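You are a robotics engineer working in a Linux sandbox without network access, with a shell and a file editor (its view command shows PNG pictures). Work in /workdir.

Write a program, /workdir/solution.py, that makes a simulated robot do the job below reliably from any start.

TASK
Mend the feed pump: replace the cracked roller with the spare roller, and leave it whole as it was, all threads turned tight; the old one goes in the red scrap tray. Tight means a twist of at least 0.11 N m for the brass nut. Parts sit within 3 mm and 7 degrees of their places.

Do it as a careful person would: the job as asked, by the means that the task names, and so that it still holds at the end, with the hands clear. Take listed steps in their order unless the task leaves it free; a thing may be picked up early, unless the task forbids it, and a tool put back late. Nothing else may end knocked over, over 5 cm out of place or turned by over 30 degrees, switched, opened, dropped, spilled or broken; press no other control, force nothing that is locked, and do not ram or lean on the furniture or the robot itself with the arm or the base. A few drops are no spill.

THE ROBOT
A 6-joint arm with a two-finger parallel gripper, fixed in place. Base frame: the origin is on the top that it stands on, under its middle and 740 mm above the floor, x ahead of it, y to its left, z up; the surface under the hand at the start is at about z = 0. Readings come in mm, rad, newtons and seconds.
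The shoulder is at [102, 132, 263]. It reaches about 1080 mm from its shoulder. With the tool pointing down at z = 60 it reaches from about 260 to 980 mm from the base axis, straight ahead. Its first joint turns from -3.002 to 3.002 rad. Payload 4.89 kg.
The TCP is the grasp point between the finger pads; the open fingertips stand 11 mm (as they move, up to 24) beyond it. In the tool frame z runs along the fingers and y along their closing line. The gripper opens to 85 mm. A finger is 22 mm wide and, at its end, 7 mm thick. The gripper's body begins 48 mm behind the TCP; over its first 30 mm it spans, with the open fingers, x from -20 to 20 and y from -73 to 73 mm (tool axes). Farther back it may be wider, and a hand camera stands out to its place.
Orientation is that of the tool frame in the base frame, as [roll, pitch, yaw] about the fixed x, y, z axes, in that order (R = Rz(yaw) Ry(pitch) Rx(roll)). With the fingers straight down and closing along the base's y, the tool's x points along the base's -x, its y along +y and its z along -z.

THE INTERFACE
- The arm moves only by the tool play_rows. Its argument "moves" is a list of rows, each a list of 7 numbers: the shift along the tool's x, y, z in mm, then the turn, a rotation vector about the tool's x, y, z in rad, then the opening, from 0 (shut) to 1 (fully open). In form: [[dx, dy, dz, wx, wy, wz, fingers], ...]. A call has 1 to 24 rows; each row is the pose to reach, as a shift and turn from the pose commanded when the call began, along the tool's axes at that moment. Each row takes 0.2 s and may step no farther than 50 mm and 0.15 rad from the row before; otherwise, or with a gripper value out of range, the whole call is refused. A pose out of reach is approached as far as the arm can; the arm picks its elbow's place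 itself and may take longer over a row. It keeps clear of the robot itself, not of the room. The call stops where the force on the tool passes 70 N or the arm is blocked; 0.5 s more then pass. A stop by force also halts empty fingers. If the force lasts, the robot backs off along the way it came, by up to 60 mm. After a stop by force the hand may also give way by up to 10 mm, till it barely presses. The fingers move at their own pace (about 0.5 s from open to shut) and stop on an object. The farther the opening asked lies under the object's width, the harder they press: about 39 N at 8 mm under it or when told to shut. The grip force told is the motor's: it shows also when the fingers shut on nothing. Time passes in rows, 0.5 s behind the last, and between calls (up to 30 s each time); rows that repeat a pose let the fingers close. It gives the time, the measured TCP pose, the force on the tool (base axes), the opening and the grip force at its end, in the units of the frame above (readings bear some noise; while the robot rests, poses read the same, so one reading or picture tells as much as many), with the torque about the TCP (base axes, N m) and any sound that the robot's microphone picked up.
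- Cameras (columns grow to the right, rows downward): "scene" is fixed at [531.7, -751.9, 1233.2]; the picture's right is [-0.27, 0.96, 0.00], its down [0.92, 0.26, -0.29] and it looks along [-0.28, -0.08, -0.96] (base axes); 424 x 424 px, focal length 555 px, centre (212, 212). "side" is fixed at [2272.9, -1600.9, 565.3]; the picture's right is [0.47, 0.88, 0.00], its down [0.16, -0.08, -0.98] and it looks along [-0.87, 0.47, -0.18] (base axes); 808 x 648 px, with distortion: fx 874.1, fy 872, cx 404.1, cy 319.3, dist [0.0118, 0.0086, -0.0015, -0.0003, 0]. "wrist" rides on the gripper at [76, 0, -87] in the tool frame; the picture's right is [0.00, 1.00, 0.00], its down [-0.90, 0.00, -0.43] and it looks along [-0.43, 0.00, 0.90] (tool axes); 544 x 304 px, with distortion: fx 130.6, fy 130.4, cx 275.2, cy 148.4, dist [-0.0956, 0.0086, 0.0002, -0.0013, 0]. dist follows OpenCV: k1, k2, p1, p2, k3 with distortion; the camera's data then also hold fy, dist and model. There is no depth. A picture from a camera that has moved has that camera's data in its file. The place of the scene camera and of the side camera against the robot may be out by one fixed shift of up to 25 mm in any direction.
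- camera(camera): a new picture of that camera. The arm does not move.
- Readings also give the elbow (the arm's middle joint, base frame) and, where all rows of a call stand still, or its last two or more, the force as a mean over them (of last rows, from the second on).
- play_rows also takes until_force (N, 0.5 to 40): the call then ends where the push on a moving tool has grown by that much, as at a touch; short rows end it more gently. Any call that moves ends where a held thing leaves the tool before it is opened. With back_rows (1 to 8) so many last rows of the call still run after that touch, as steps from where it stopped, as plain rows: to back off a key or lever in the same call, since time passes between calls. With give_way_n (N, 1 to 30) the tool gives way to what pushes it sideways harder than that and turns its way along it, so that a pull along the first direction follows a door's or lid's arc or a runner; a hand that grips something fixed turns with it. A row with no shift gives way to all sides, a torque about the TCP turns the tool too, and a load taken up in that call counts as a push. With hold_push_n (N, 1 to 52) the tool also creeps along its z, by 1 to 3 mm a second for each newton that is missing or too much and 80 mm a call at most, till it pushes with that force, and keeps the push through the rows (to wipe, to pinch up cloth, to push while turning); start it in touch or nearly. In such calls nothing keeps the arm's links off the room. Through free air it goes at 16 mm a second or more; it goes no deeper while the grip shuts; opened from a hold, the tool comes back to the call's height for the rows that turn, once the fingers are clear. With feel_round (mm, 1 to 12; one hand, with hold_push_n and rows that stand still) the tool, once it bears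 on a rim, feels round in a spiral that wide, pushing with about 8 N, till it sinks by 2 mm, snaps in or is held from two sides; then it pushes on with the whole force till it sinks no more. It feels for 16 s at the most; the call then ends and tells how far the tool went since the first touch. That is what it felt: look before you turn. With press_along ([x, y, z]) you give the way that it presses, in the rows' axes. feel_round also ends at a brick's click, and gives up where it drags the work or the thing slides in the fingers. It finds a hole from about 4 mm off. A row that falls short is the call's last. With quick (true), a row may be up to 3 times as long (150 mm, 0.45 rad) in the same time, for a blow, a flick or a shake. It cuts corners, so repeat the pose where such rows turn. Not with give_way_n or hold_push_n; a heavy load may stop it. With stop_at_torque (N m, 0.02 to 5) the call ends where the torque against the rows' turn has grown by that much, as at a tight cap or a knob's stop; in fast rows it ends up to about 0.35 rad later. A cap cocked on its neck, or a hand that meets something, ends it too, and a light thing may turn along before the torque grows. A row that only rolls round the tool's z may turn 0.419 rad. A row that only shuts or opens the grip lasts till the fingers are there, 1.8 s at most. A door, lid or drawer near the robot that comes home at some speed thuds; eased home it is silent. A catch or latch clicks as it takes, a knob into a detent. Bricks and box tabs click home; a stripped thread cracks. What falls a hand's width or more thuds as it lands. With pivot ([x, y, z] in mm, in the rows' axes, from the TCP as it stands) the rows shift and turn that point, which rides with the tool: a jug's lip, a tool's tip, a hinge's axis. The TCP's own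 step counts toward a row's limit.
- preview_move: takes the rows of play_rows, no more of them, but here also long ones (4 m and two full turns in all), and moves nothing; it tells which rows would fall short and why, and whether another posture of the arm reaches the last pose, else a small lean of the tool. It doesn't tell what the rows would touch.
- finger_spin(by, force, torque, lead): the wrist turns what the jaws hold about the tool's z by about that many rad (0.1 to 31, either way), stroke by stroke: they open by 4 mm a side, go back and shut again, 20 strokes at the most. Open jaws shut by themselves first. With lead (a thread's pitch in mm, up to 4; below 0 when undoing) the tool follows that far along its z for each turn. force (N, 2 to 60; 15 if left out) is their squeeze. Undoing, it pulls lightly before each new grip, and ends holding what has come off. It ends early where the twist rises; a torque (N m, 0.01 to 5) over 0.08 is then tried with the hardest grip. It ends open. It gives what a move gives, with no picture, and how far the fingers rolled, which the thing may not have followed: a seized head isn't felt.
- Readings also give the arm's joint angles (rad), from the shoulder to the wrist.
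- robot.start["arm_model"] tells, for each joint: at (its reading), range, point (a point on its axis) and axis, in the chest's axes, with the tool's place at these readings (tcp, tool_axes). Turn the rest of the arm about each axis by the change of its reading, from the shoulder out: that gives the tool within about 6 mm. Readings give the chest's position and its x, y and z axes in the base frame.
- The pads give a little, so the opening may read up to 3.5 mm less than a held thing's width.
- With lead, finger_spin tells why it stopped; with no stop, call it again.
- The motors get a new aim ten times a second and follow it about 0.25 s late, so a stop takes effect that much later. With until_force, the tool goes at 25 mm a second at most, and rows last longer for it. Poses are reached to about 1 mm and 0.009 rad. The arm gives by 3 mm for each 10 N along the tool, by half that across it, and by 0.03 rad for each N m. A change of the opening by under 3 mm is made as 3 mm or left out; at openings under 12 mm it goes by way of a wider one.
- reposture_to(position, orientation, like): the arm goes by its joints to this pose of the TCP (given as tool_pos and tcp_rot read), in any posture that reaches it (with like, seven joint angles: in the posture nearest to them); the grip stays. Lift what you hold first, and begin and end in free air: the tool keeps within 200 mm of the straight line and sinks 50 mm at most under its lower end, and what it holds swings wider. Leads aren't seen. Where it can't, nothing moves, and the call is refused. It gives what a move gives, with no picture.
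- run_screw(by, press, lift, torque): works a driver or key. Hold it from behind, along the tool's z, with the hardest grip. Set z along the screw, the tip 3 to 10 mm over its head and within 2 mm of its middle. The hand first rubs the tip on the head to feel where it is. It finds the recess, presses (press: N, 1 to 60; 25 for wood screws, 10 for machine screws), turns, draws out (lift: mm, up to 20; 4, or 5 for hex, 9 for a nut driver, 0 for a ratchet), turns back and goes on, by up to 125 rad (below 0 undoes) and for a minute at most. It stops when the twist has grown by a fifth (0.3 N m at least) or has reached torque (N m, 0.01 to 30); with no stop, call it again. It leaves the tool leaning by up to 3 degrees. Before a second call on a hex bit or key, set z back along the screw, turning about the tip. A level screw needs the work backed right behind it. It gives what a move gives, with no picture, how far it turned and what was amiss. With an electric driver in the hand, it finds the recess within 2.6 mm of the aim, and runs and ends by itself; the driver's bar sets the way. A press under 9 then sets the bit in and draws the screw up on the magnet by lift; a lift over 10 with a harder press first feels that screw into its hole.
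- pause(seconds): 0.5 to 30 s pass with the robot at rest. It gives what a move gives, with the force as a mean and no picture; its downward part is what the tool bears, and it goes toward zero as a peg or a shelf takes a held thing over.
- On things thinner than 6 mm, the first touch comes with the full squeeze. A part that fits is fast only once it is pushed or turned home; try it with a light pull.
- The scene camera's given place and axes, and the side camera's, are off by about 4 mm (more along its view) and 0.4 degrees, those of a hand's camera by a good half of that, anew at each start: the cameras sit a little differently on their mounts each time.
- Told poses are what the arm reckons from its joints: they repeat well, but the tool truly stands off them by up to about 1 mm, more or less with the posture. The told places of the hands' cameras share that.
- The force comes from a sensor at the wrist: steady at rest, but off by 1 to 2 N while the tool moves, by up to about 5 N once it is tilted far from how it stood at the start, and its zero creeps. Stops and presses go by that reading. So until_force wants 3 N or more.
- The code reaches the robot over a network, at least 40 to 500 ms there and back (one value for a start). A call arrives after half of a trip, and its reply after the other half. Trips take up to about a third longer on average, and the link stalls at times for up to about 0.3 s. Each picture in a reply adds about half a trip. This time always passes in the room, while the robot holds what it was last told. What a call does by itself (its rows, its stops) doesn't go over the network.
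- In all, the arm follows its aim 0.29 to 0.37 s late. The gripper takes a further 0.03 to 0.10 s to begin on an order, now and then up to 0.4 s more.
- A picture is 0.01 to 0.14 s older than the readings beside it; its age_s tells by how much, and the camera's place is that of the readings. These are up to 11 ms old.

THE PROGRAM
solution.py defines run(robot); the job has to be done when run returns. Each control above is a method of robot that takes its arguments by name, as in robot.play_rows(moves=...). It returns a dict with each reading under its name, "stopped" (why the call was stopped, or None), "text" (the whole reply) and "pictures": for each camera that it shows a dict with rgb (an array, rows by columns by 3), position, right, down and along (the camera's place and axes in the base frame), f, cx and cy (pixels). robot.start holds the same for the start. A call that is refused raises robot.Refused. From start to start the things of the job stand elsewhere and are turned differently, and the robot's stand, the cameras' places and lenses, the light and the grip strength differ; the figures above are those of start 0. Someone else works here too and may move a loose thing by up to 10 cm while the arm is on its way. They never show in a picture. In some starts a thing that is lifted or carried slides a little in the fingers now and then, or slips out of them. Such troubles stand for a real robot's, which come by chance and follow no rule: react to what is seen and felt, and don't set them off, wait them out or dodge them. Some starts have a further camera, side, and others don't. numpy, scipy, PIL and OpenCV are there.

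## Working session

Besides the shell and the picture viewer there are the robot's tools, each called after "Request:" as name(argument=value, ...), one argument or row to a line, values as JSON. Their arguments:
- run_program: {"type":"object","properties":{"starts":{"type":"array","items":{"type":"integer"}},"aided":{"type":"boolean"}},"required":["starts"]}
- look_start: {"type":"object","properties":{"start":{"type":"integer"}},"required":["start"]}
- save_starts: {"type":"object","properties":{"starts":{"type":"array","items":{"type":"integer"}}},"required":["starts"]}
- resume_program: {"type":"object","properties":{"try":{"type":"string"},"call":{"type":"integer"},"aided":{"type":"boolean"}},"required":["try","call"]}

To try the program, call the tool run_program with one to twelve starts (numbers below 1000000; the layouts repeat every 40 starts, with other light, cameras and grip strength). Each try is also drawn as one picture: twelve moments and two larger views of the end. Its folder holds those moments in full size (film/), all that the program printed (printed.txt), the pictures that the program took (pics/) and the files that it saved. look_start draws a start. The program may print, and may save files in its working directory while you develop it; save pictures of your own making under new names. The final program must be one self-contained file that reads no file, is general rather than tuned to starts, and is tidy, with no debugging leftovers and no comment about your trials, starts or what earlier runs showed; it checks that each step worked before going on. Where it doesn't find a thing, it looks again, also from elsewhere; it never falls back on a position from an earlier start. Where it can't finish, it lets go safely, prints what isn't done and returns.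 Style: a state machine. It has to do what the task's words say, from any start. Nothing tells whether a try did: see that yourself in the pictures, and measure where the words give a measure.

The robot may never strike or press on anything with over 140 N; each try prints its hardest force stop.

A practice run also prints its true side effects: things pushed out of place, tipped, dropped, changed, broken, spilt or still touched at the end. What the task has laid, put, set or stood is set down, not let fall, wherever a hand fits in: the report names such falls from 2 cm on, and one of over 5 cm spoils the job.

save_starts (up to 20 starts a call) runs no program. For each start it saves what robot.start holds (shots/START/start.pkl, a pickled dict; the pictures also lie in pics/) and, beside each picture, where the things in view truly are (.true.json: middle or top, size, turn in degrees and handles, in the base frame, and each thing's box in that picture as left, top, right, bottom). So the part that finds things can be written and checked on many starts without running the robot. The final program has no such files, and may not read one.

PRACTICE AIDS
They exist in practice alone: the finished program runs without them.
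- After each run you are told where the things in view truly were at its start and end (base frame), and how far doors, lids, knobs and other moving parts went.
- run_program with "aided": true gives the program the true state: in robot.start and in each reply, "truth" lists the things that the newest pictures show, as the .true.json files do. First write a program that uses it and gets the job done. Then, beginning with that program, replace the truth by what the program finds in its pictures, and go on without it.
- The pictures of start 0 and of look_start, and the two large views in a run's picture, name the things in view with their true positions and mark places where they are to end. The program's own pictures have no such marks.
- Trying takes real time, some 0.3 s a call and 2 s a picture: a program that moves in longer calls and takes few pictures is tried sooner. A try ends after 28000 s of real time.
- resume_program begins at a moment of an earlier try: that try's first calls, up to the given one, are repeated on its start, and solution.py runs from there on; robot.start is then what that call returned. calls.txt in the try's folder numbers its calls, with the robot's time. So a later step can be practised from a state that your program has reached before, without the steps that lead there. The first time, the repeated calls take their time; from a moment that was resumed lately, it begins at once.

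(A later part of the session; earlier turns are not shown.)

Request:
run_program(
  starts=[6012,6008,6013,6016,6034,6001,6003,6005,6006,6007,6011,6014],
)

```text
start 6012: the program ran to its end; ended at 548 s after 288 calls; force stops 0; side effects: none; picture: runs/045_start6012/film.png
truly, at the start (base frame, mm): spare roller middle [527.0, -608.0, 10.0], turned 114.0 degrees; pump roller middle [660.0, -399.0, 77.0], turned 45.0 degrees; pump roller middle [632.0, -427.0, 77.0], turned 45.0 degrees; roller retainer middle [658.0, -425.0, 95.0], turned 45.0 degrees; brass nut middle [654.0, -421.0, 110.0], turned 45.0 degrees; pump cover middle [654.0, -421.0, 98.0], turned 45.0 degrees; cracked roller middle [670.0, -437.0, 77.0], turned 45.0 degrees; red scrap tray inside top [848.0, -234.0, 4.0], turned 45.0 degrees; fermenter leaflet middle [632.0, -165.0, 133.0], turned -135.0 degrees; air sparger middle [312.0, -275.0, 71.0], turned -135.0 degrees; fermenter vessel middle [322.0, -103.0, 68.0], turned -135.0 degrees; harvest tube middle [261.0, -257.0, 63.0], turned -135.0 degrees; acidity probe middle [278.0, -308.0, 61.0], turned -135.0 degrees; head plate middle [573.0, 85.0, 16.0], turned -135.0 degrees; stirrer shaft middle [227.0, -291.0, 72.0], turned -135.0 degrees; oxygen probe middle [244.0, -342.0, 61.0], turned -135.0 degrees
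truly, at the end (base frame, mm): spare roller middle [671.0, -437.0, 77.0], turned 114.0 degrees; pump roller middle [660.0, -399.0, 77.0], turned 45.0 degrees; pump roller middle [632.0, -427.0, 77.0], turned 45.0 degrees; roller retainer middle [659.0, -425.0, 95.0], turned 45.0 degrees; brass nut middle [654.0, -421.0, 110.0], turned 123.0 degrees; pump cover middle [654.0, -421.0, 98.0], turned 44.0 degrees; cracked roller middle [850.0, -249.0, 14.0], turned 45.0 degrees; red scrap tray inside top [849.0, -234.0, 4.0], turned 45.0 degrees; feed pump middle [658.0, -425.0, 57.0], turned 45.0 degrees; fermenter leaflet middle [632.0, -165.0, 133.0], turned -135.0 degrees; scrap tray middle [849.0, -234.0, 11.0], turned 45.0 degrees; pump leaflet middle [325.0, -510.0, 133.0], turned 42.0 degrees
The pump is mended.

start 6008: the program ran to its end; ended at 609 s after 301 calls; force stops 0; side effects: none; picture: runs/045_start6008/film.png
truly, at the start (base frame, mm): spare roller middle [605.0, -413.0, 10.0], turned 40.0 degrees; pump roller middle [731.0, -328.0, 77.0], turned 45.0 degrees; pump roller middle [703.0, -356.0, 77.0], turned 45.0 degrees; roller retainer middle [729.0, -354.0, 95.0], turned 45.0 degrees; brass nut middle [725.0, -350.0, 110.0], turned 45.0 degrees; pump cover middle [725.0, -350.0, 98.0], turned 45.0 degrees; cracked roller middle [741.0, -366.0, 77.0], turned 45.0 degrees; red scrap tray inside top [919.0, -163.0, 4.0], turned 45.0 degrees; temperature probe middle [281.0, -305.0, 61.0], turned -135.0 degrees; pump leaflet middle [382.0, -434.0, 133.0], turned 47.0 degrees; oxygen probe middle [315.0, -271.0, 61.0], turned -135.0 degrees; exhaust condenser middle [264.0, -254.0, 54.0], turned -135.0 degrees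; stirrer shaft middle [298.0, -220.0, 72.0], turned -135.0 degrees; acidity probe middle [349.0, -237.0, 61.0], turned -135.0 degrees; harvest tube middle [332.0, -186.0, 63.0], turned -135.0 degrees; air sparger middle [383.0, -204.0, 71.0], turned -135.0 degrees
truly, at the end (base frame, mm): spare roller middle [740.0, -366.0, 77.0], turned 41.0 degrees; pump roller middle [729.0, -328.0, 77.0], turned 45.0 degrees; pump roller middle [702.0, -356.0, 77.0], turned 45.0 degrees; roller retainer middle [727.0, -354.0, 95.0], turned 45.0 degrees; brass nut middle [724.0, -350.0, 110.0], turned 133.0 degrees; pump cover middle [724.0, -350.0, 98.0], turned 47.0 degrees; cracked roller middle [921.0, -182.0, 14.0], turned 45.0 degrees; red scrap tray inside top [919.0, -163.0, 4.0], turned 45.0 degrees; feed pump middle [728.0, -354.0, 57.0], turned 45.0 degrees; fermenter leaflet middle [703.0, -95.0, 133.0], turned -135.0 degrees; scrap tray middle [919.0, -163.0, 11.0], turned 45.0 degrees; pump leaflet middle [382.0, -434.0, 133.0], turned 47.0 degrees
Could not take the cover off: the arm stopped on its way (stopped in row 5: the held thing left the tool; the commanded pose is now the measured one)
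The pump is mended.

start 6013: the simulator could not run this start; take another

start 6016: the program ran to its end; ended at 594 s after 314 calls; force stops 0; side effects: none; picture: runs/045_start6016/film.png
truly, at the start (base frame, mm): spare roller middle [828.0, -1.0, 10.0], turned -59.0 degrees; pump roller middle [748.0, 185.0, 77.0], turned 90.0 degrees; pump roller middle [748.0, 145.0, 77.0], turned 90.0 degrees; roller retainer middle [766.0, 165.0, 95.0], turned 90.0 degrees; brass nut middle [760.0, 165.0, 110.0], turned 90.0 degrees; pump cover middle [760.0, 165.0, 98.0], turned 90.0 degrees; cracked roller middle [783.0, 165.0, 77.0], turned 90.0 degrees; red scrap tray inside top [765.0, 435.0, 4.0], turned 90.0 degrees; pump leaflet middle [582.0, -111.0, 133.0], turned 90.0 degrees; air sparger middle [415.0, 26.0, 71.0], turned -90.0 degrees; acidity probe middle [414.0, -21.0, 61.0], turned -90.0 degrees; oxygen probe middle [414.0, -69.0, 61.0], turned -90.0 degrees; harvest tube middle [366.0, 3.0, 63.0], turned -90.0 degrees; temperature probe middle [414.0, -117.0, 61.0], turned -90.0 degrees; stirrer shaft middle [366.0, -45.0, 72.0], turned -90.0 degrees; feed pump middle [766.0, 165.0, 57.0], turned 90.0 degrees
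truly, at the end (base frame, mm): spare roller middle [783.0, 166.0, 77.0], turned -70.0 degrees; pump roller middle [749.0, 185.0, 77.0], turned 90.0 degrees; pump roller middle [748.0, 146.0, 77.0], turned 90.0 degrees; roller retainer middle [766.0, 166.0, 95.0], turned 90.0 degrees; brass nut middle [760.0, 166.0, 110.0], turned 172.0 degrees; pump cover middle [760.0, 166.0, 98.0], turned 89.0 degrees; cracked roller middle [780.0, 425.0, 14.0], turned 70.0 degrees; red scrap tray inside top [765.0, 435.0, 4.0], turned 90.0 degrees; feed pump middle [766.0, 165.0, 57.0], turned 90.0 degrees; fermenter leaflet middle [564.0, 330.0, 133.0], turned -90.0 degrees; scrap tray middle [765.0, 435.0, 11.0], turned 90.0 degrees; pump leaflet middle [582.0, -111.0, 133.0], turned 90.0 degrees
Could not fit the spare roller: the spare roller is no longer where it was seen
The pump is mended.

start 6034: the program ran to its end; ended at 542 s after 283 calls; force stops 0; side effects: none; picture: runs/045_start6034/film.png
truly, at the start (base frame, mm): spare roller middle [42.0, -881.0, 10.0], turned 178.0 degrees; pump roller middle [185.0, -749.0, 77.0], turned 0.0 degrees; pump roller middle [145.0, -749.0, 77.0], turned 0.0 degrees; roller retainer middle [165.0, -766.0, 95.0], turned 0.0 degrees; brass nut middle [165.0, -760.0, 110.0], turned 0.0 degrees; pump cover middle [165.0, -760.0, 98.0], turned 0.0 degrees; cracked roller middle [165.0, -783.0, 77.0], turned 0.0 degrees; red scrap tray inside top [435.0, -765.0, 4.0], turned 0.0 degrees; thumb nut middle [397.0, -200.0, 8.0], turned 180.0 degrees
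truly, at the end (base frame, mm): spare roller middle [165.0, -783.0, 77.0], turned 177.0 degrees; pump roller middle [185.0, -749.0, 77.0], turned 0.0 degrees; pump roller middle [145.0, -749.0, 77.0], turned 0.0 degrees; roller retainer middle [165.0, -766.0, 95.0], turned 0.0 degrees; brass nut middle [165.0, -760.0, 110.0], turned 77.0 degrees; pump cover middle [165.0, -760.0, 98.0], turned 0.0 degrees; cracked roller middle [426.0, -781.0, 14.0], turned -16.0 degrees; red scrap tray inside top [435.0, -765.0, 4.0], turned 0.0 degrees; feed pump middle [165.0, -766.0, 57.0], turned 0.0 degrees; fermenter leaflet middle [330.0, -564.0, 133.0], turned 180.0 degrees; scrap tray middle [435.0, -765.0, 11.0], turned 0.0 degrees; pump leaflet middle [-129.0, -623.0, 133.0], turned -1.0 degrees
Could not lift the retainer off: the arm stopped on its way (stopped in row 2: the held thing left the tool; the commanded pose is now the measured one)
The pump is mended.

start 6001: the program ran to its end; ended at 638 s after 292 calls; force stops 0; side effects: none; picture: runs/045_start6001/film.png
truly, at the start (base frame, mm): spare roller middle [555.0, -598.0, 10.0], turned 36.0 degrees; pump roller middle [660.0, -399.0, 77.0], turned 45.0 degrees; pump roller middle [632.0, -427.0, 77.0], turned 45.0 degrees; roller retainer middle [658.0, -425.0, 95.0], turned 45.0 degrees; brass nut middle [654.0, -421.0, 110.0], turned 45.0 degrees; pump cover middle [654.0, -421.0, 98.0], turned 45.0 degrees; cracked roller middle [670.0, -437.0, 77.0], turned 45.0 degrees; red scrap tray inside top [849.0, -233.0, 4.0], turned 45.0 degrees; fermenter leaflet middle [632.0, -165.0, 133.0], turned -135.0 degrees; air sparger middle [312.0, -275.0, 71.0], turned -135.0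 degrees; fermenter vessel middle [322.0, -103.0, 68.0], turned -135.0 degrees; harvest tube middle [261.0, -257.0, 63.0], turned -135.0 degrees; acidity probe middle [278.0, -308.0, 61.0], turned -135.0 degrees; head plate middle [573.0, 85.0, 16.0], turned -135.0 degrees; stirrer shaft middle [227.0, -291.0, 72.0], turned -135.0 degrees; impeller middle [274.0, 30.0, 9.0], turned -135.0 degrees
truly, at the end (base frame, mm): spare roller middle [671.0, -437.0, 77.0], turned 32.0 degrees; pump roller middle [660.0, -399.0, 77.0], turned 45.0 degrees; pump roller middle [632.0, -427.0, 77.0], turned 45.0 degrees; roller retainer middle [659.0, -425.0, 95.0], turned 45.0 degrees; brass nut middle [654.0, -421.0, 110.0], turned 131.0 degrees; pump cover middle [654.0, -421.0, 98.0], turned 40.0 degrees; cracked roller middle [849.0, -251.0, 14.0], turned 22.0 degrees; red scrap tray inside top [849.0, -233.0, 4.0], turned 45.0 degrees; feed pump middle [658.0, -425.0, 57.0], turned 45.0 degrees; fermenter leaflet middle [632.0, -165.0, 133.0], turned -135.0 degrees; scrap tray middle [849.0, -233.0, 11.0], turned 45.0 degrees; pump leaflet middle [342.0, -527.0, 133.0], turned 42.0 degrees
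Could not take the cover off: the cover was lost (stopped in row 9: the held thing left the tool; the commanded pose is now the measured one)
The pump is mended.

start 6003: the program ran to its end; ended at 529 s after 279 calls; force stops 0; side effects: none; picture: runs/045_start6003/film.png
truly, at the start (base frame, mm): spare roller middle [805.0, -43.0, 10.0], turned 43.0 degrees; pump roller middle [748.0, 185.0, 77.0], turned 90.0 degrees; pump roller middle [748.0, 145.0, 77.0], turned 90.0 degrees; roller retainer middle [766.0, 165.0, 95.0], turned 90.0 degrees; brass nut middle [760.0, 165.0, 110.0], turned 90.0 degrees; pump cover middle [760.0, 165.0, 98.0], turned 90.0 degrees; cracked roller middle [783.0, 165.0, 77.0], turned 90.0 degrees; red scrap tray inside top [765.0, 435.0, 4.0], turned 90.0 degrees; temperature probe middle [414.0, -117.0, 61.0], turned -90.0 degrees; oxygen probe middle [414.0, -69.0, 61.0], turned -90.0 degrees; exhaust condenser middle [366.0, -93.0, 54.0], turned -90.0 degrees; pump leaflet middle [559.0, -126.0, 133.0], turned 87.0 degrees; stirrer shaft middle [366.0, -45.0, 72.0], turned -90.0 degrees; acidity probe middle [414.0, -21.0, 61.0], turned -90.0 degrees; harvest tube middle [366.0, 3.0, 63.0], turned -90.0 degrees; air sparger middle [415.0, 26.0, 71.0], turned -90.0 degrees
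truly, at the end (base frame, mm): spare roller middle [783.0, 166.0, 77.0], turned 12.0 degrees; pump roller middle [749.0, 185.0, 77.0], turned 91.0 degrees; pump roller middle [748.0, 146.0, 77.0], turned 89.0 degrees; roller retainer middle [766.0, 166.0, 95.0], turned 90.0 degrees; brass nut middle [760.0, 166.0, 110.0], turned 176.0 degrees; pump cover middle [760.0, 166.0, 98.0], turned 89.0 degrees; cracked roller middle [778.0, 425.0, 14.0], turned 91.0 degrees; red scrap tray inside top [765.0, 435.0, 4.0], turned 90.0 degrees; feed pump middle [766.0, 166.0, 57.0], turned 90.0 degrees; fermenter leaflet middle [564.0, 330.0, 133.0], turned -90.0 degrees; scrap tray middle [765.0, 435.0, 11.0], turned 90.0 degrees; pump leaflet middle [559.0, -126.0, 133.0], turned 87.0 degrees
The pump is mended.

start 6005: the program ran to its end; ended at 554 s after 274 calls; force stops 0; side effects: none; picture: runs/045_start6005/film.png
truly, at the start (base frame, mm): spare roller middle [100.0, -885.0, 10.0], turned 31.0 degrees; pump roller middle [185.0, -749.0, 77.0], turned 0.0 degrees; pump roller middle [145.0, -749.0, 77.0], turned 0.0 degrees; roller retainer middle [165.0, -766.0, 95.0], turned 0.0 degrees; brass nut middle [165.0, -760.0, 110.0], turned 0.0 degrees; pump cover middle [165.0, -760.0, 98.0], turned 0.0 degrees; cracked roller middle [165.0, -783.0, 77.0], turned 0.0 degrees; red scrap tray inside top [435.0, -765.0, 4.0], turned 0.0 degrees; air sparger middle [26.0, -415.0, 71.0], turned 180.0 degrees; pump leaflet middle [-114.0, -560.0, 133.0], turned -2.0 degrees; acidity probe middle [-21.0, -414.0, 61.0], turned 180.0 degrees; oxygen probe middle [-69.0, -414.0, 61.0], turned 180.0 degrees; harvest tube middle [3.0, -366.0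, 63.0], turned -180.0 degrees; stirrer shaft middle [-45.0, -366.0, 72.0], turned -180.0 degrees; temperature probe middle [-117.0, -414.0, 61.0], turned 180.0 degrees; exhaust condenser middle [-93.0, -366.0, 54.0], turned -180.0 degrees
truly, at the end (base frame, mm): spare roller middle [165.0, -783.0, 77.0], turned 31.0 degrees; pump roller middle [185.0, -749.0, 77.0], turned 0.0 degrees; pump roller middle [145.0, -748.0, 77.0], turned 0.0 degrees; roller retainer middle [165.0, -766.0, 95.0], turned -1.0 degrees; brass nut middle [165.0, -760.0, 110.0], turned 80.0 degrees; pump cover middle [165.0, -760.0, 98.0], turned -5.0 degrees; cracked roller middle [425.0, -782.0, 14.0], turned 0.0 degrees; red scrap tray inside top [435.0, -765.0, 4.0], turned 0.0 degrees; feed pump middle [165.0, -766.0, 57.0], turned 0.0 degrees; fermenter leaflet middle [330.0, -564.0, 133.0], turned 180.0 degrees; scrap tray middle [435.0, -765.0, 11.0], turned 0.0 degrees; pump leaflet middle [-114.0, -560.0, 133.0], turned -2.0 degrees
The pump is mended.

start 6006: the program ran to its end; ended at 516 s after 276 calls; force stops 0; side effects: none; picture: runs/045_start6006/film.png
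truly, at the start (base frame, mm): spare roller middle [527.0, -645.0, 10.0], turned -78.0 degrees; pump roller middle [625.0, -434.0, 77.0], turned 45.0 degrees; pump roller middle [596.0, -462.0, 77.0], turned 45.0 degrees; roller retainer middle [623.0, -460.0, 95.0], turned 45.0 degrees; brass nut middle [619.0, -456.0, 110.0], turned 45.0 degrees; pump cover middle [619.0, -456.0, 98.0], turned 45.0 degrees; cracked roller middle [635.0, -472.0, 77.0], turned 45.0 degrees; red scrap tray inside top [813.0, -269.0, 4.0], turned 45.0 degrees; head plate middle [537.0, 49.0, 16.0], turned -135.0 degrees; rotor leaflet middle [895.0, 18.0, 133.0], turned 135.0 degrees; fermenter leaflet middle [597.0, -201.0, 133.0], turned -135.0 degrees; thumb nut middle [387.0, 104.0, 8.0], turned -135.0 degrees
truly, at the end (base frame, mm): spare roller middle [635.0, -472.0, 77.0], turned -78.0 degrees; pump roller middle [625.0, -434.0, 77.0], turned 45.0 degrees; pump roller middle [597.0, -462.0, 77.0], turned 45.0 degrees; roller retainer middle [623.0, -460.0, 95.0], turned 45.0 degrees; brass nut middle [619.0, -456.0, 110.0], turned 130.0 degrees; pump cover middle [619.0, -456.0, 98.0], turned 45.0 degrees; cracked roller middle [813.0, -286.0, 14.0], turned 43.0 degrees; red scrap tray inside top [813.0, -269.0, 4.0], turned 45.0 degrees; feed pump middle [623.0, -460.0, 57.0], turned 45.0 degrees; fermenter leaflet middle [597.0, -201.0, 133.0], turned -135.0 degrees; scrap tray middle [813.0, -269.0, 11.0], turned 45.0 degrees; pump leaflet middle [280.0, -525.0, 133.0], turned 41.0 degrees
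The pump is mended.

start 6007: the program ran to its end; ended at 593 s after 289 calls; force stops 0; side effects: none; picture: runs/045_start6007/film.png
truly, at the start (base frame, mm): spare roller middle [47.0, -860.0, 10.0], turned -165.0 degrees; pump roller middle [185.0, -749.0, 77.0], turned 0.0 degrees; pump roller middle [145.0, -749.0, 77.0], turned 0.0 degrees; roller retainer middle [165.0, -766.0, 95.0], turned 0.0 degrees; brass nut middle [165.0, -760.0, 110.0], turned 0.0 degrees; pump cover middle [165.0, -760.0, 98.0], turned 0.0 degrees; cracked roller middle [165.0, -783.0, 77.0], turned 0.0 degrees; red scrap tray inside top [435.0, -765.0, 4.0], turned 0.0 degrees; air sparger middle [26.0, -415.0, 71.0], turned 180.0 degrees; harvest tube middle [3.0, -366.0, 63.0], turned -180.0 degrees; acidity probe middle [-21.0, -414.0, 61.0], turned 180.0 degrees; oxygen probe middle [-69.0, -414.0, 61.0], turned 180.0 degrees; pump leaflet middle [-117.0, -572.0, 133.0], turned -4.0 degrees; stirrer shaft middle [-45.0, -366.0, 72.0], turned -180.0 degrees; temperature probe middle [-117.0, -414.0, 61.0], turned 180.0 degrees; exhaust condenser middle [-93.0, -366.0, 54.0], turned -180.0 degrees
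truly, at the end (base frame, mm): spare roller middle [165.0, -783.0, 77.0], turned -165.0 degrees; pump roller middle [185.0, -749.0, 77.0], turned 0.0 degrees; pump roller middle [146.0, -749.0, 77.0], turned 0.0 degrees; roller retainer middle [165.0, -766.0, 95.0], turned 0.0 degrees; brass nut middle [165.0, -760.0, 110.0], turned 86.0 degrees; pump cover middle [165.0, -760.0, 98.0], turned 0.0 degrees; cracked roller middle [424.0, -779.0, 14.0], turned 0.0 degrees; red scrap tray inside top [435.0, -765.0, 4.0], turned 0.0 degrees; feed pump middle [165.0, -766.0, 57.0], turned 0.0 degrees; fermenter leaflet middle [330.0, -564.0, 133.0], turned 180.0 degrees; scrap tray middle [435.0, -765.0, 11.0], turned 0.0 degrees; pump leaflet middle [-117.0, -572.0, 133.0], turned -4.0 degrees
The pump is mended.

start 6011: the program ran to its end; ended at 504 s after 280 calls; force stops 0; side effects: none; picture: runs/045_start6011/film.png
truly, at the start (base frame, mm): spare roller middle [100.0, -896.0, 10.0], turned 149.0 degrees; pump roller middle [185.0, -749.0, 77.0], turned 0.0 degrees; pump roller middle [145.0, -749.0, 77.0], turned 0.0 degrees; roller retainer middle [165.0, -766.0, 95.0], turned 0.0 degrees; brass nut middle [165.0, -760.0, 110.0], turned 0.0 degrees; pump cover middle [165.0, -760.0, 98.0], turned 0.0 degrees; cracked roller middle [165.0, -783.0, 77.0], turned 0.0 degrees; red scrap tray inside top [435.0, -765.0, 4.0], turned 0.0 degrees; air sparger middle [26.0, -415.0, 71.0], turned 180.0 degrees; pump leaflet middle [-137.0, -593.0, 133.0], turned 3.0 degrees; feed pump middle [165.0, -766.0, 57.0], turned 0.0 degrees; acidity probe middle [-21.0, -414.0, 61.0], turned 180.0 degrees; harvest tube middle [3.0, -366.0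, 63.0], turned -180.0 degrees; fermenter leaflet middle [330.0, -564.0, 133.0], turned 180.0 degrees; oxygen probe middle [-69.0, -414.0, 61.0], turned 180.0 degrees; stirrer shaft middle [-45.0, -366.0, 72.0], turned -180.0 degrees
truly, at the end (base frame, mm): spare roller middle [165.0, -783.0, 77.0], turned 148.0 degrees; pump roller middle [185.0, -749.0, 77.0], turned 0.0 degrees; pump roller middle [145.0, -748.0, 77.0], turned 1.0 degrees; roller retainer middle [165.0, -766.0, 95.0], turned 0.0 degrees; brass nut middle [165.0, -760.0, 110.0], turned 84.0 degrees; pump cover middle [165.0, -760.0, 98.0], turned 0.0 degrees; cracked roller middle [423.0, -780.0, 14.0], turned 0.0 degrees; red scrap tray inside top [435.0, -765.0, 4.0], turned 0.0 degrees; feed pump middle [165.0, -766.0, 57.0], turned 0.0 degrees; fermenter leaflet middle [330.0, -564.0, 133.0], turned 180.0 degrees; scrap tray middle [435.0, -765.0, 11.0], turned 0.0 degrees; pump leaflet middle [-137.0, -593.0, 133.0], turned 3.0 degrees
The pump is mended.

start 6014: the program ran to its end; ended at 596 s after 298 calls; force stops 0; side effects: none; picture: runs/045_start6014/film.png
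truly, at the start (base frame, mm): spare roller middle [345.0, -754.0, 10.0], turned -70.0 degrees; pump roller middle [185.0, -749.0, 77.0], turned 0.0 degrees; pump roller middle [145.0, -749.0, 77.0], turned 0.0 degrees; roller retainer middle [165.0, -766.0, 95.0], turned 0.0 degrees; brass nut middle [165.0, -760.0, 110.0], turned 0.0 degrees; pump cover middle [165.0, -760.0, 98.0], turned 0.0 degrees; cracked roller middle [165.0, -783.0, 77.0], turned 0.0 degrees; red scrap tray inside top [435.0, -765.0, 4.0], turned 0.0 degrees; fermenter leaflet middle [330.0, -564.0, 133.0], turned 180.0 degrees; air sparger middle [26.0, -415.0, 71.0], turned 180.0 degrees; harvest tube middle [3.0, -366.0, 63.0], turned -180.0 degrees; feed pump middle [165.0, -766.0, 57.0], turned 0.0 degrees; acidity probe middle [-21.0, -414.0, 61.0], turned 180.0 degrees; fermenter vessel middle [155.0, -300.0, 68.0], turned 180.0 degrees; stirrer shaft middle [-45.0, -366.0, 72.0], turned -180.0 degrees; oxygen probe middle [-69.0, -414.0, 61.0], turned 180.0 degrees
truly, at the end (base frame, mm): spare roller middle [165.0, -783.0, 77.0], turned -73.0 degrees; pump roller middle [185.0, -749.0, 77.0], turned 0.0 degrees; pump roller middle [145.0, -749.0, 77.0], turned 0.0 degrees; roller retainer middle [165.0, -766.0, 95.0], turned 0.0 degrees; brass nut middle [165.0, -760.0, 110.0], turned 85.0 degrees; pump cover middle [165.0, -760.0, 98.0], turned 8.0 degrees; cracked roller middle [423.0, -781.0, 14.0], turned -1.0 degrees; red scrap tray inside top [435.0, -765.0, 4.0], turned 0.0 degrees; feed pump middle [165.0, -766.0, 57.0], turned 0.0 degrees; fermenter leaflet middle [330.0, -564.0, 133.0], turned 180.0 degrees; scrap tray middle [435.0, -765.0, 11.0], turned 0.0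 degrees; pump leaflet middle [-131.0, -588.0, 133.0], turned -1.0 degrees
Could not press the cover home: the arm stopped on its way (stopped in row 2: the held thing left the tool; the commanded pose is now the measured one)
The pump is mended.
```

View /workdir/runs/045_start6012/film.png

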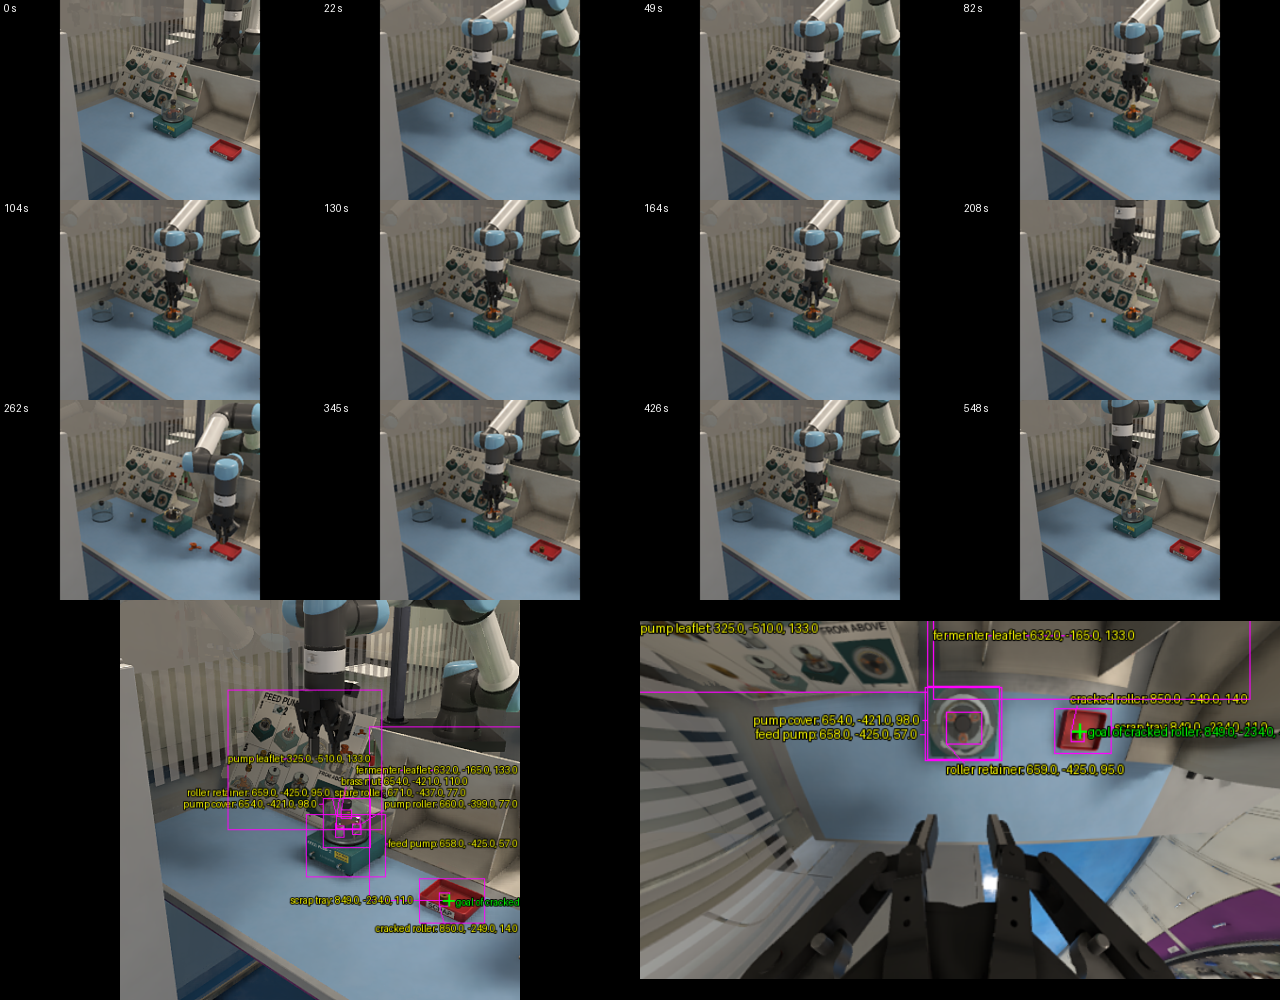

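Request:
run_program(
  starts=[6053,6017,6018,6019,6021,6022,6023,6024,6025,6026,6027,6029],
)

```text
start 6053: the program ran to its end; ended at 562 s after 280 calls; force stops 0; side effects: none; picture: runs/046_start6053/film.png
truly, at the start (base frame, mm): spare roller middle [95.0, -887.0, 10.0], turned -31.0 degrees; pump roller middle [185.0, -749.0, 77.0], turned 0.0 degrees; pump roller middle [145.0, -749.0, 77.0], turned 0.0 degrees; roller retainer middle [165.0, -766.0, 95.0], turned 0.0 degrees; brass nut middle [165.0, -760.0, 110.0], turned 0.0 degrees; pump cover middle [165.0, -760.0, 98.0], turned 0.0 degrees; cracked roller middle [165.0, -783.0, 77.0], turned 0.0 degrees; red scrap tray inside top [435.0, -765.0, 4.0], turned 0.0 degrees; air sparger middle [26.0, -415.0, 71.0], turned 180.0 degrees; pump leaflet middle [-134.0, -595.0, 133.0], turned -4.0 degrees; acidity probe middle [-21.0, -414.0, 61.0], turned 180.0 degrees; oxygen probe middle [-69.0, -414.0, 61.0], turned 180.0 degrees; harvest tube middle [3.0, -366.0, 63.0], turned -180.0 degrees; temperature probe middle [-117.0, -414.0, 61.0], turned 180.0 degrees; stirrer shaft middle [-45.0, -366.0, 72.0], turned -180.0 degrees; exhaust condenser middle [-93.0, -366.0, 54.0], turned -180.0 degrees
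truly, at the end (base frame, mm): spare roller middle [165.0, -784.0, 77.0], turned -31.0 degrees; pump roller middle [185.0, -749.0, 77.0], turned 0.0 degrees; pump roller middle [145.0, -749.0, 77.0], turned 0.0 degrees; roller retainer middle [165.0, -766.0, 95.0], turned 0.0 degrees; brass nut middle [165.0, -760.0, 110.0], turned 87.0 degrees; pump cover middle [165.0, -760.0, 98.0], turned 4.0 degrees; cracked roller middle [424.0, -780.0, 14.0], turned -1.0 degrees; red scrap tray inside top [435.0, -765.0, 4.0], turned 0.0 degrees; feed pump middle [165.0, -766.0, 57.0], turned 0.0 degrees; fermenter leaflet middle [330.0, -564.0, 133.0], turned 180.0 degrees; scrap tray middle [435.0, -765.0, 11.0], turned 0.0 degrees; pump leaflet middle [-134.0, -595.0, 133.0], turned -4.0 degrees
The pump is mended.

start 6017: the program ran to its end; ended at 670 s after 301 calls; force stops 0; side effects: none; picture: runs/046_start6017/film.png
truly, at the start (base frame, mm): spare roller middle [223.0, -761.0, 10.0], turned -35.0 degrees; pump roller middle [135.0, -749.0, 77.0], turned 0.0 degrees; pump roller middle [95.0, -749.0, 77.0], turned 0.0 degrees; roller retainer middle [115.0, -766.0, 95.0], turned 0.0 degrees; brass nut middle [115.0, -760.0, 110.0], turned 0.0 degrees; pump cover middle [115.0, -760.0, 98.0], turned 0.0 degrees; cracked roller middle [115.0, -783.0, 77.0], turned 0.0 degrees; red scrap tray inside top [385.0, -765.0, 4.0], turned 0.0 degrees; pump leaflet middle [-168.0, -576.0, 133.0], turned 1.0 degrees
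truly, at the end (base frame, mm): spare roller middle [116.0, -783.0, 77.0], turned -79.0 degrees; pump roller middle [135.0, -749.0, 77.0], turned 0.0 degrees; pump roller middle [96.0, -749.0, 77.0], turned 0.0 degrees; roller retainer middle [116.0, -766.0, 95.0], turned 1.0 degrees; brass nut middle [115.0, -760.0, 110.0], turned 87.0 degrees; pump cover middle [115.0, -760.0, 98.0], turned -1.0 degrees; cracked roller middle [374.0, -777.0, 14.0], turned 0.0 degrees; red scrap tray inside top [385.0, -765.0, 4.0], turned 0.0 degrees; feed pump middle [115.0, -766.0, 57.0], turned 0.0 degrees; fermenter leaflet middle [280.0, -564.0, 133.0], turned 180.0 degrees; scrap tray middle [385.0, -765.0, 11.0], turned 0.0 degrees; pump leaflet middle [-168.0, -576.0, 133.0], turned 1.0 degrees
The pump is mended.

start 6018: the program ran to its end; ended at 505 s after 275 calls; force stops 0; side effects: none; picture: runs/046_start6018/film.png
truly, at the start (base frame, mm): spare roller middle [72.0, -873.0, 10.0], turned -15.0 degrees; pump roller middle [185.0, -749.0, 77.0], turned 0.0 degrees; pump roller middle [145.0, -749.0, 77.0], turned 0.0 degrees; roller retainer middle [165.0, -766.0, 95.0], turned 0.0 degrees; brass nut middle [165.0, -760.0, 110.0], turned 0.0 degrees; pump cover middle [165.0, -760.0, 98.0], turned 0.0 degrees; cracked roller middle [165.0, -783.0, 77.0], turned 0.0 degrees; red scrap tray inside top [435.0, -765.0, 4.0], turned 0.0 degrees; fermenter leaflet middle [330.0, -564.0, 133.0], turned 180.0 degrees; head plate middle [465.0, -345.0, 16.0], turned 180.0 degrees; thumb nut middle [397.0, -200.0, 8.0], turned 180.0 degrees; fermenter vessel middle [155.0, -300.0, 68.0], turned -180.0 degrees; impeller middle [215.0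, -172.0, 9.0], turned 180.0 degrees
truly, at the end (base frame, mm): spare roller middle [166.0, -783.0, 77.0], turned -15.0 degrees; pump roller middle [185.0, -749.0, 77.0], turned 0.0 degrees; pump roller middle [146.0, -749.0, 77.0], turned 0.0 degrees; roller retainer middle [166.0, -766.0, 95.0], turned 0.0 degrees; brass nut middle [165.0, -760.0, 110.0], turned -158.0 degrees; pump cover middle [165.0, -760.0, 98.0], turned 4.0 degrees; cracked roller middle [424.0, -781.0, 14.0], turned -1.0 degrees; red scrap tray inside top [435.0, -765.0, 4.0], turned 0.0 degrees; feed pump middle [165.0, -766.0, 57.0], turned 0.0 degrees; fermenter leaflet middle [330.0, -564.0, 133.0], turned 180.0 degrees; scrap tray middle [435.0, -765.0, 11.0], turned 0.0 degrees; pump leaflet middle [-114.0, -560.0, 133.0], turned -3.0 degrees
The pump is mended.

start 6019: the program ran to its end; ended at 641 s after 332 calls; force stops 0; side effects: none; picture: runs/046_start6019/film.png
truly, at the start (base frame, mm): spare roller middle [248.0, -780.0, 10.0], turned -24.0 degrees; pump roller middle [135.0, -749.0, 77.0], turned 0.0 degrees; pump roller middle [95.0, -749.0, 77.0], turned 0.0 degrees; roller retainer middle [115.0, -766.0, 95.0], turned 0.0 degrees; brass nut middle [115.0, -760.0, 110.0], turned 0.0 degrees; pump cover middle [115.0, -760.0, 98.0], turned 0.0 degrees; cracked roller middle [115.0, -783.0, 77.0], turned 0.0 degrees; red scrap tray inside top [385.0, -765.0, 4.0], turned 0.0 degrees; fermenter leaflet middle [280.0, -564.0, 133.0], turned 180.0 degrees; air sparger middle [-24.0, -415.0, 71.0], turned 180.0 degrees; feed pump middle [115.0, -766.0, 57.0], turned 0.0 degrees; acidity probe middle [-71.0, -414.0, 61.0], turned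 180.0 degrees; harvest tube middle [-47.0, -366.0, 63.0], turned -180.0 degrees; oxygen probe middle [-119.0, -414.0, 61.0], turned 180.0 degrees; stirrer shaft middle [-95.0, -366.0, 72.0], turned -180.0 degrees; fermenter vessel middle [105.0, -300.0, 68.0], turned -180.0 degrees
truly, at the end (base frame, mm): 
Could not screw the brass nut on tight: the arm stopped on its way (stopped in row 4: the held thing left the tool; the commanded pose is now the measured one)
Could not screw the brass nut on tight: the nut is upside down
Could not screw the brass nut on tight: there is no room for the arm
Could not free the hand and look round again: there is no room for the arm
Could not free the hand and look round again: there is no room for the arm
Not done: screw the brass nut on tight; press the cover home; take the hand clear

start 6021: the program ran to its end; ended at 500 s after 273 calls; force stops 0; side effects: none; picture: runs/046_start6021/film.png
truly, at the start (base frame, mm): spare roller middle [122.0, -872.0, 10.0], turned -130.0 degrees; pump roller middle [235.0, -749.0, 77.0], turned 0.0 degrees; pump roller middle [195.0, -749.0, 77.0], turned 0.0 degrees; roller retainer middle [215.0, -766.0, 95.0], turned 0.0 degrees; brass nut middle [215.0, -760.0, 110.0], turned 0.0 degrees; pump cover middle [215.0, -760.0, 98.0], turned 0.0 degrees; cracked roller middle [215.0, -783.0, 77.0], turned 0.0 degrees; red scrap tray inside top [485.0, -765.0, 4.0], turned 0.0 degrees; air sparger middle [76.0, -415.0, 71.0], turned 180.0 degrees; fermenter vessel middle [205.0, -300.0, 68.0], turned 180.0 degrees; harvest tube middle [53.0, -366.0, 63.0], turned -180.0 degrees; fermenter leaflet middle [380.0, -564.0, 133.0], turned 180.0 degrees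; acidity probe middle [29.0, -414.0, 61.0], turned 180.0 degrees; stirrer shaft middle [5.0, -366.0, 72.0], turned -180.0 degrees; oxygen probe middle [-19.0, -414.0, 61.0], turned 180.0 degrees; impeller middle [265.0, -172.0, 9.0], turned 180.0 degrees
truly, at the end (base frame, mm): spare roller middle [215.0, -783.0, 77.0], turned -131.0 degrees; pump roller middle [235.0, -749.0, 77.0], turned 0.0 degrees; pump roller middle [196.0, -749.0, 77.0], turned 0.0 degrees; roller retainer middle [216.0, -766.0, 95.0], turned 0.0 degrees; brass nut middle [215.0, -760.0, 110.0], turned 81.0 degrees; pump cover middle [215.0, -760.0, 98.0], turned 1.0 degrees; cracked roller middle [476.0, -782.0, 14.0], turned -16.0 degrees; red scrap tray inside top [485.0, -765.0, 4.0], turned 0.0 degrees; feed pump middle [215.0, -766.0, 57.0], turned 0.0 degrees; fermenter leaflet middle [380.0, -564.0, 133.0], turned 180.0 degrees; scrap tray middle [485.0, -765.0, 11.0], turned 0.0 degrees; pump leaflet middle [-79.0, -579.0, 133.0], turned -1.0 degrees
Could not take the cover off: the arm stopped on its way (stopped in row 4: the held thing left the tool; the commanded pose is now the measured one)
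The pump is mended.

start 6022: the program ran to its end; ended at 572 s after 285 calls; force stops 0; side effects: none; picture: runs/046_start6022/film.png
truly, at the start (base frame, mm): spare roller middle [338.0, -760.0, 10.0], turned 176.0 degrees; pump roller middle [185.0, -749.0, 77.0], turned 0.0 degrees; pump roller middle [145.0, -749.0, 77.0], turned 0.0 degrees; roller retainer middle [165.0, -766.0, 95.0], turned 0.0 degrees; brass nut middle [165.0, -760.0, 110.0], turned 0.0 degrees; pump cover middle [165.0, -760.0, 98.0], turned 0.0 degrees; cracked roller middle [165.0, -783.0, 77.0], turned 0.0 degrees; red scrap tray inside top [435.0, -765.0, 4.0], turned 0.0 degrees; fermenter leaflet middle [330.0, -564.0, 133.0], turned 180.0 degrees; air sparger middle [26.0, -415.0, 71.0], turned 180.0 degrees; fermenter vessel middle [155.0, -300.0, 68.0], turned -180.0 degrees; harvest tube middle [3.0, -366.0, 63.0], turned -180.0 degrees; head plate middle [465.0, -345.0, 16.0], turned 180.0 degrees; feed pump middle [165.0, -766.0, 57.0], turned 0.0 degrees; acidity probe middle [-21.0, -414.0, 61.0], turned 180.0 degrees; stirrer shaft middle [-45.0, -366.0, 72.0], turned -180.0 degrees
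truly, at the end (base frame, mm): spare roller middle [165.0, -783.0, 77.0], turned -180.0 degrees; pump roller middle [185.0, -749.0, 77.0], turned 0.0 degrees; pump roller middle [145.0, -748.0, 77.0], turned 1.0 degrees; roller retainer middle [165.0, -766.0, 95.0], turned 0.0 degrees; brass nut middle [165.0, -760.0, 110.0], turned 82.0 degrees; pump cover middle [165.0, -760.0, 98.0], turned 0.0 degrees; cracked roller middle [423.0, -781.0, 14.0], turned 0.0 degrees; red scrap tray inside top [435.0, -765.0, 4.0], turned 0.0 degrees; feed pump middle [165.0, -766.0, 57.0], turned 0.0 degrees; fermenter leaflet middle [330.0, -564.0, 133.0], turned 180.0 degrees; scrap tray middle [435.0, -765.0, 11.0], turned 0.0 degrees; pump leaflet middle [-130.0, -604.0, 133.0], turned 2.0 degrees
The pump is mended.

start 6023: the program ran to its end; ended at 540 s after 287 calls; force stops 0; side effects: none; picture: runs/046_start6023/film.png
truly, at the start (base frame, mm): spare roller middle [80.0, -733.0, 10.0], turned 81.0 degrees; pump roller middle [285.0, -698.0, 77.0], turned 0.0 degrees; pump roller middle [245.0, -698.0, 77.0], turned 0.0 degrees; roller retainer middle [265.0, -715.0, 95.0], turned 0.0 degrees; brass nut middle [265.0, -710.0, 110.0], turned 0.0 degrees; pump cover middle [265.0, -710.0, 98.0], turned 0.0 degrees; cracked roller middle [265.0, -733.0, 77.0], turned 0.0 degrees; red scrap tray inside top [535.0, -715.0, 4.0], turned 0.0 degrees; air sparger middle [126.0, -365.0, 71.0], turned 180.0 degrees; fermenter leaflet middle [430.0, -513.0, 133.0], turned 180.0 degrees; acidity probe middle [79.0, -364.0, 61.0], turned 180.0 degrees; harvest tube middle [103.0, -316.0, 63.0], turned -180.0 degrees; feed pump middle [265.0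, -716.0, 57.0], turned 0.0 degrees; oxygen probe middle [31.0, -364.0, 61.0], turned 180.0 degrees; pump leaflet middle [-27.0, -541.0, 133.0], turned 1.0 degrees; stirrer shaft middle [55.0, -316.0, 72.0], turned -180.0 degrees
truly, at the end (base frame, mm): spare roller middle [265.0, -733.0, 77.0], turned 81.0 degrees; pump roller middle [285.0, -699.0, 77.0], turned 0.0 degrees; pump roller middle [245.0, -699.0, 77.0], turned 0.0 degrees; roller retainer middle [265.0, -716.0, 95.0], turned 0.0 degrees; brass nut middle [265.0, -710.0, 110.0], turned 93.0 degrees; pump cover middle [265.0, -710.0, 98.0], turned 0.0 degrees; cracked roller middle [525.0, -733.0, 14.0], turned -1.0 degrees; red scrap tray inside top [535.0, -715.0, 4.0], turned 0.0 degrees; feed pump middle [265.0, -716.0, 57.0], turned 0.0 degrees; fermenter leaflet middle [430.0, -513.0, 133.0], turned 180.0 degrees; scrap tray middle [535.0, -715.0, 11.0], turned 0.0 degrees; pump leaflet middle [-27.0, -541.0, 133.0], turned 1.0 degrees
The pump is mended.

start 6024: the program ran to its end; ended at 559 s after 285 calls; force stops 0; side effects: none; picture: runs/046_start6024/film.png
truly, at the start (base frame, mm): spare roller middle [140.0, -883.0, 10.0], turned 149.0 degrees; pump roller middle [185.0, -749.0, 77.0], turned 0.0 degrees; pump roller middle [145.0, -749.0, 77.0], turned 0.0 degrees; roller retainer middle [165.0, -766.0, 95.0], turned 0.0 degrees; brass nut middle [165.0, -760.0, 110.0], turned 0.0 degrees; pump cover middle [165.0, -760.0, 98.0], turned 0.0 degrees; cracked roller middle [165.0, -783.0, 77.0], turned 0.0 degrees; red scrap tray inside top [435.0, -765.0, 4.0], turned 0.0 degrees; pump leaflet middle [-135.0, -576.0, 133.0], turned 4.0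 degrees; feed pump middle [165.0, -766.0, 57.0], turned 0.0 degrees; acidity probe middle [-21.0, -414.0, 61.0], turned 180.0 degrees
truly, at the end (base frame, mm): spare roller middle [164.0, -783.0, 77.0], turned 150.0 degrees; pump roller middle [184.0, -748.0, 77.0], turned 0.0 degrees; pump roller middle [145.0, -748.0, 77.0], turned 0.0 degrees; roller retainer middle [165.0, -766.0, 95.0], turned 1.0 degrees; brass nut middle [165.0, -760.0, 110.0], turned 82.0 degrees; pump cover middle [165.0, -760.0, 98.0], turned 2.0 degrees; cracked roller middle [425.0, -780.0, 14.0], turned -1.0 degrees; red scrap tray inside top [435.0, -765.0, 4.0], turned 0.0 degrees; feed pump middle [165.0, -766.0, 57.0], turned 0.0 degrees; fermenter leaflet middle [330.0, -564.0, 133.0], turned 180.0 degrees; scrap tray middle [435.0, -765.0, 11.0], turned 0.0 degrees; pump leaflet middle [-135.0, -576.0, 133.0], turned 4.0 degrees
The pump is mended.

start 6025: the program ran to its end; ended at 618 s after 309 calls; force stops 0; side effects: none; picture: runs/046_start6025/film.png
truly, at the start (base frame, mm): spare roller middle [66.0, -804.0, 10.0], turned 179.0 degrees; pump roller middle [185.0, -749.0, 77.0], turned 0.0 degrees; pump roller middle [145.0, -749.0, 77.0], turned 0.0 degrees; roller retainer middle [165.0, -766.0, 95.0], turned 0.0 degrees; brass nut middle [165.0, -760.0, 110.0], turned 0.0 degrees; pump cover middle [165.0, -760.0, 98.0], turned 0.0 degrees; cracked roller middle [165.0, -783.0, 77.0], turned 0.0 degrees; red scrap tray inside top [435.0, -765.0, 4.0], turned 0.0 degrees; pump leaflet middle [-128.0, -564.0, 133.0], turned 1.0 degrees; oxygen probe middle [-69.0, -414.0, 61.0], turned 180.0 degrees; temperature probe middle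 [-117.0, -414.0, 61.0], turned 180.0 degrees; feed pump middle [165.0, -766.0, 57.0], turned 0.0 degrees; probe holder middle [-45.0, -390.0, 18.0], turned -180.0 degrees; exhaust condenser middle [-93.0, -366.0, 54.0], turned -180.0 degrees; fermenter leaflet middle [330.0, -564.0, 133.0], turned 180.0 degrees; fermenter vessel middle [155.0, -300.0, 68.0], turned -180.0 degrees
truly, at the end (base frame, mm): spare roller middle [165.0, -783.0, 77.0], turned 105.0 degrees; pump roller middle [185.0, -748.0, 77.0], turned 0.0 degrees; pump roller middle [145.0, -748.0, 77.0], turned 0.0 degrees; roller retainer middle [165.0, -766.0, 95.0], turned 0.0 degrees; brass nut middle [165.0, -760.0, 110.0], turned 84.0 degrees; pump cover middle [165.0, -760.0, 98.0], turned -2.0 degrees; cracked roller middle [425.0, -780.0, 14.0], turned -1.0 degrees; red scrap tray inside top [435.0, -765.0, 4.0], turned 0.0 degrees; feed pump middle [165.0, -766.0, 57.0], turned 0.0 degrees; fermenter leaflet middle [330.0, -564.0, 133.0], turned 180.0 degrees; scrap tray middle [435.0, -765.0, 11.0], turned 0.0 degrees; pump leaflet middle [-128.0, -564.0, 133.0], turned 1.0 degrees
Could not take the cover off: the arm stopped on its way (stopped in row 4: the held thing left the tool; the commanded pose is now the measured one)
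The pump is mended.

start 6026: the program ran to its end; ended at 613 s after 277 calls; force stops 0; side effects: none; picture: runs/046_start6026/film.png
truly, at the start (base frame, mm): spare roller middle [34.0, -789.0, 10.0], turned 116.0 degrees; pump roller middle [185.0, -749.0, 77.0], turned 0.0 degrees; pump roller middle [145.0, -749.0, 77.0], turned 0.0 degrees; roller retainer middle [165.0, -766.0, 95.0], turned 0.0 degrees; brass nut middle [165.0, -760.0, 110.0], turned 0.0 degrees; pump cover middle [165.0, -760.0, 98.0], turned 0.0 degrees; cracked roller middle [165.0, -783.0, 77.0], turned 0.0 degrees; red scrap tray inside top [435.0, -765.0, 4.0], turned 0.0 degrees; fermenter leaflet middle [330.0, -564.0, 133.0], turned 180.0 degrees; head plate middle [465.0, -345.0, 16.0], turned 180.0 degrees; fermenter vessel middle [155.0, -300.0, 68.0], turned -180.0 degrees; air sparger middle [26.0, -415.0, 71.0], turned 180.0 degrees; thumb nut middle [397.0, -200.0, 8.0], turned 180.0 degrees; harvest tube middle [3.0, -366.0, 63.0], turned -180.0 degrees; impeller middle [215.0, -172.0, 9.0], turned 180.0 degrees; spacer sleeve middle [150.0, -165.0, 10.0], turned 180.0 degrees
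truly, at the end (base frame, mm): spare roller middle [165.0, -783.0, 77.0], turned 116.0 degrees; pump roller middle [185.0, -749.0, 77.0], turned 0.0 degrees; pump roller middle [145.0, -749.0, 77.0], turned 0.0 degrees; roller retainer middle [165.0, -766.0, 95.0], turned 0.0 degrees; brass nut middle [165.0, -760.0, 110.0], turned 76.0 degrees; pump cover middle [165.0, -760.0, 98.0], turned 0.0 degrees; cracked roller middle [423.0, -780.0, 14.0], turned 0.0 degrees; red scrap tray inside top [435.0, -765.0, 4.0], turned 0.0 degrees; feed pump middle [165.0, -766.0, 57.0], turned 0.0 degrees; fermenter leaflet middle [330.0, -564.0, 133.0], turned 180.0 degrees; scrap tray middle [435.0, -765.0, 11.0], turned 0.0 degrees; pump leaflet middle [-136.0, -577.0, 133.0], turned 3.0 degrees
The pump is mended.

start 6027: the program ran to its end; ended at 521 s after 287 calls; force stops 0; side effects: none; picture: runs/046_start6027/film.png
truly, at the start (base frame, mm): spare roller middle [57.0, -782.0, 10.0], turned -14.0 degrees; pump roller middle [185.0, -749.0, 77.0], turned 0.0 degrees; roller retainer middle [165.0, -766.0, 95.0], turned 0.0 degrees; brass nut middle [165.0, -760.0, 110.0], turned 0.0 degrees; pump cover middle [165.0, -760.0, 98.0], turned 0.0 degrees; cracked roller middle [165.0, -783.0, 77.0], turned 0.0 degrees; red scrap tray inside top [435.0, -765.0, 4.0], turned 0.0 degrees; thumb nut middle [397.0, -200.0, 8.0], turned 180.0 degrees
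truly, at the end (base frame, mm): spare roller middle [165.0, -783.0, 77.0], turned 31.0 degrees; pump roller middle [185.0, -749.0, 77.0], turned 0.0 degrees; roller retainer middle [165.0, -766.0, 95.0], turned 0.0 degrees; brass nut middle [165.0, -760.0, 110.0], turned 83.0 degrees; pump cover middle [165.0, -760.0, 98.0], turned 0.0 degrees; cracked roller middle [424.0, -782.0, 14.0], turned -1.0 degrees; red scrap tray inside top [435.0, -765.0, 4.0], turned 0.0 degrees; feed pump middle [165.0, -766.0, 57.0], turned 0.0 degrees; fermenter leaflet middle [330.0, -564.0, 133.0], turned 180.0 degrees; scrap tray middle [435.0, -765.0, 11.0], turned 0.0 degrees; pump leaflet middle [-131.0, -592.0, 133.0], turned -1.0 degrees
The pump is mended.

start 6029: the program ran to its end; ended at 518 s after 276 calls; force stops 0; side effects: none; picture: runs/046_start6029/film.png
truly, at the start (base frame, mm): spare roller middle [546.0, -585.0, 10.0], turned -27.0 degrees; pump roller middle [625.0, -434.0, 77.0], turned 45.0 degrees; pump roller middle [597.0, -462.0, 77.0], turned 45.0 degrees; roller retainer middle [623.0, -460.0, 95.0], turned 45.0 degrees; brass nut middle [619.0, -456.0, 110.0], turned 45.0 degrees; pump cover middle [619.0, -456.0, 98.0], turned 45.0 degrees; cracked roller middle [635.0, -472.0, 77.0], turned 45.0 degrees; red scrap tray inside top [813.0, -269.0, 4.0], turned 45.0 degrees; pump leaflet middle [294.0, -563.0, 133.0], turned 44.0 degrees; temperature probe middle [175.0, -411.0, 61.0], turned -135.0 degrees; oxygen probe middle [209.0, -377.0, 61.0], turned -135.0 degrees; air sparger middle [277.0, -311.0, 71.0], turned -135.0 degrees; acidity probe middle [243.0, -343.0, 61.0], turned -135.0 degrees; stirrer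 shaft middle [192.0, -326.0, 72.0], turned -135.0 degrees; exhaust condenser middle [158.0, -360.0, 54.0], turned -135.0 degrees; harvest tube middle [226.0, -292.0, 63.0], turned -135.0 degrees
truly, at the end (base frame, mm): spare roller middle [635.0, -472.0, 77.0], turned -28.0 degrees; pump roller middle [625.0, -434.0, 77.0], turned 45.0 degrees; pump roller middle [597.0, -462.0, 77.0], turned 45.0 degrees; roller retainer middle [623.0, -460.0, 95.0], turned 44.0 degrees; brass nut middle [619.0, -456.0, 110.0], turned 138.0 degrees; pump cover middle [619.0, -456.0, 98.0], turned 45.0 degrees; cracked roller middle [816.0, -284.0, 14.0], turned 44.0 degrees; red scrap tray inside top [813.0, -269.0, 4.0], turned 45.0 degrees; feed pump middle [623.0, -460.0, 57.0], turned 45.0 degrees; fermenter leaflet middle [597.0, -201.0, 133.0], turned -135.0 degrees; scrap tray middle [813.0, -269.0, 11.0], turned 45.0 degrees; pump leaflet middle [294.0, -563.0, 133.0], turned 44.0 degrees
The pump is mended.
```

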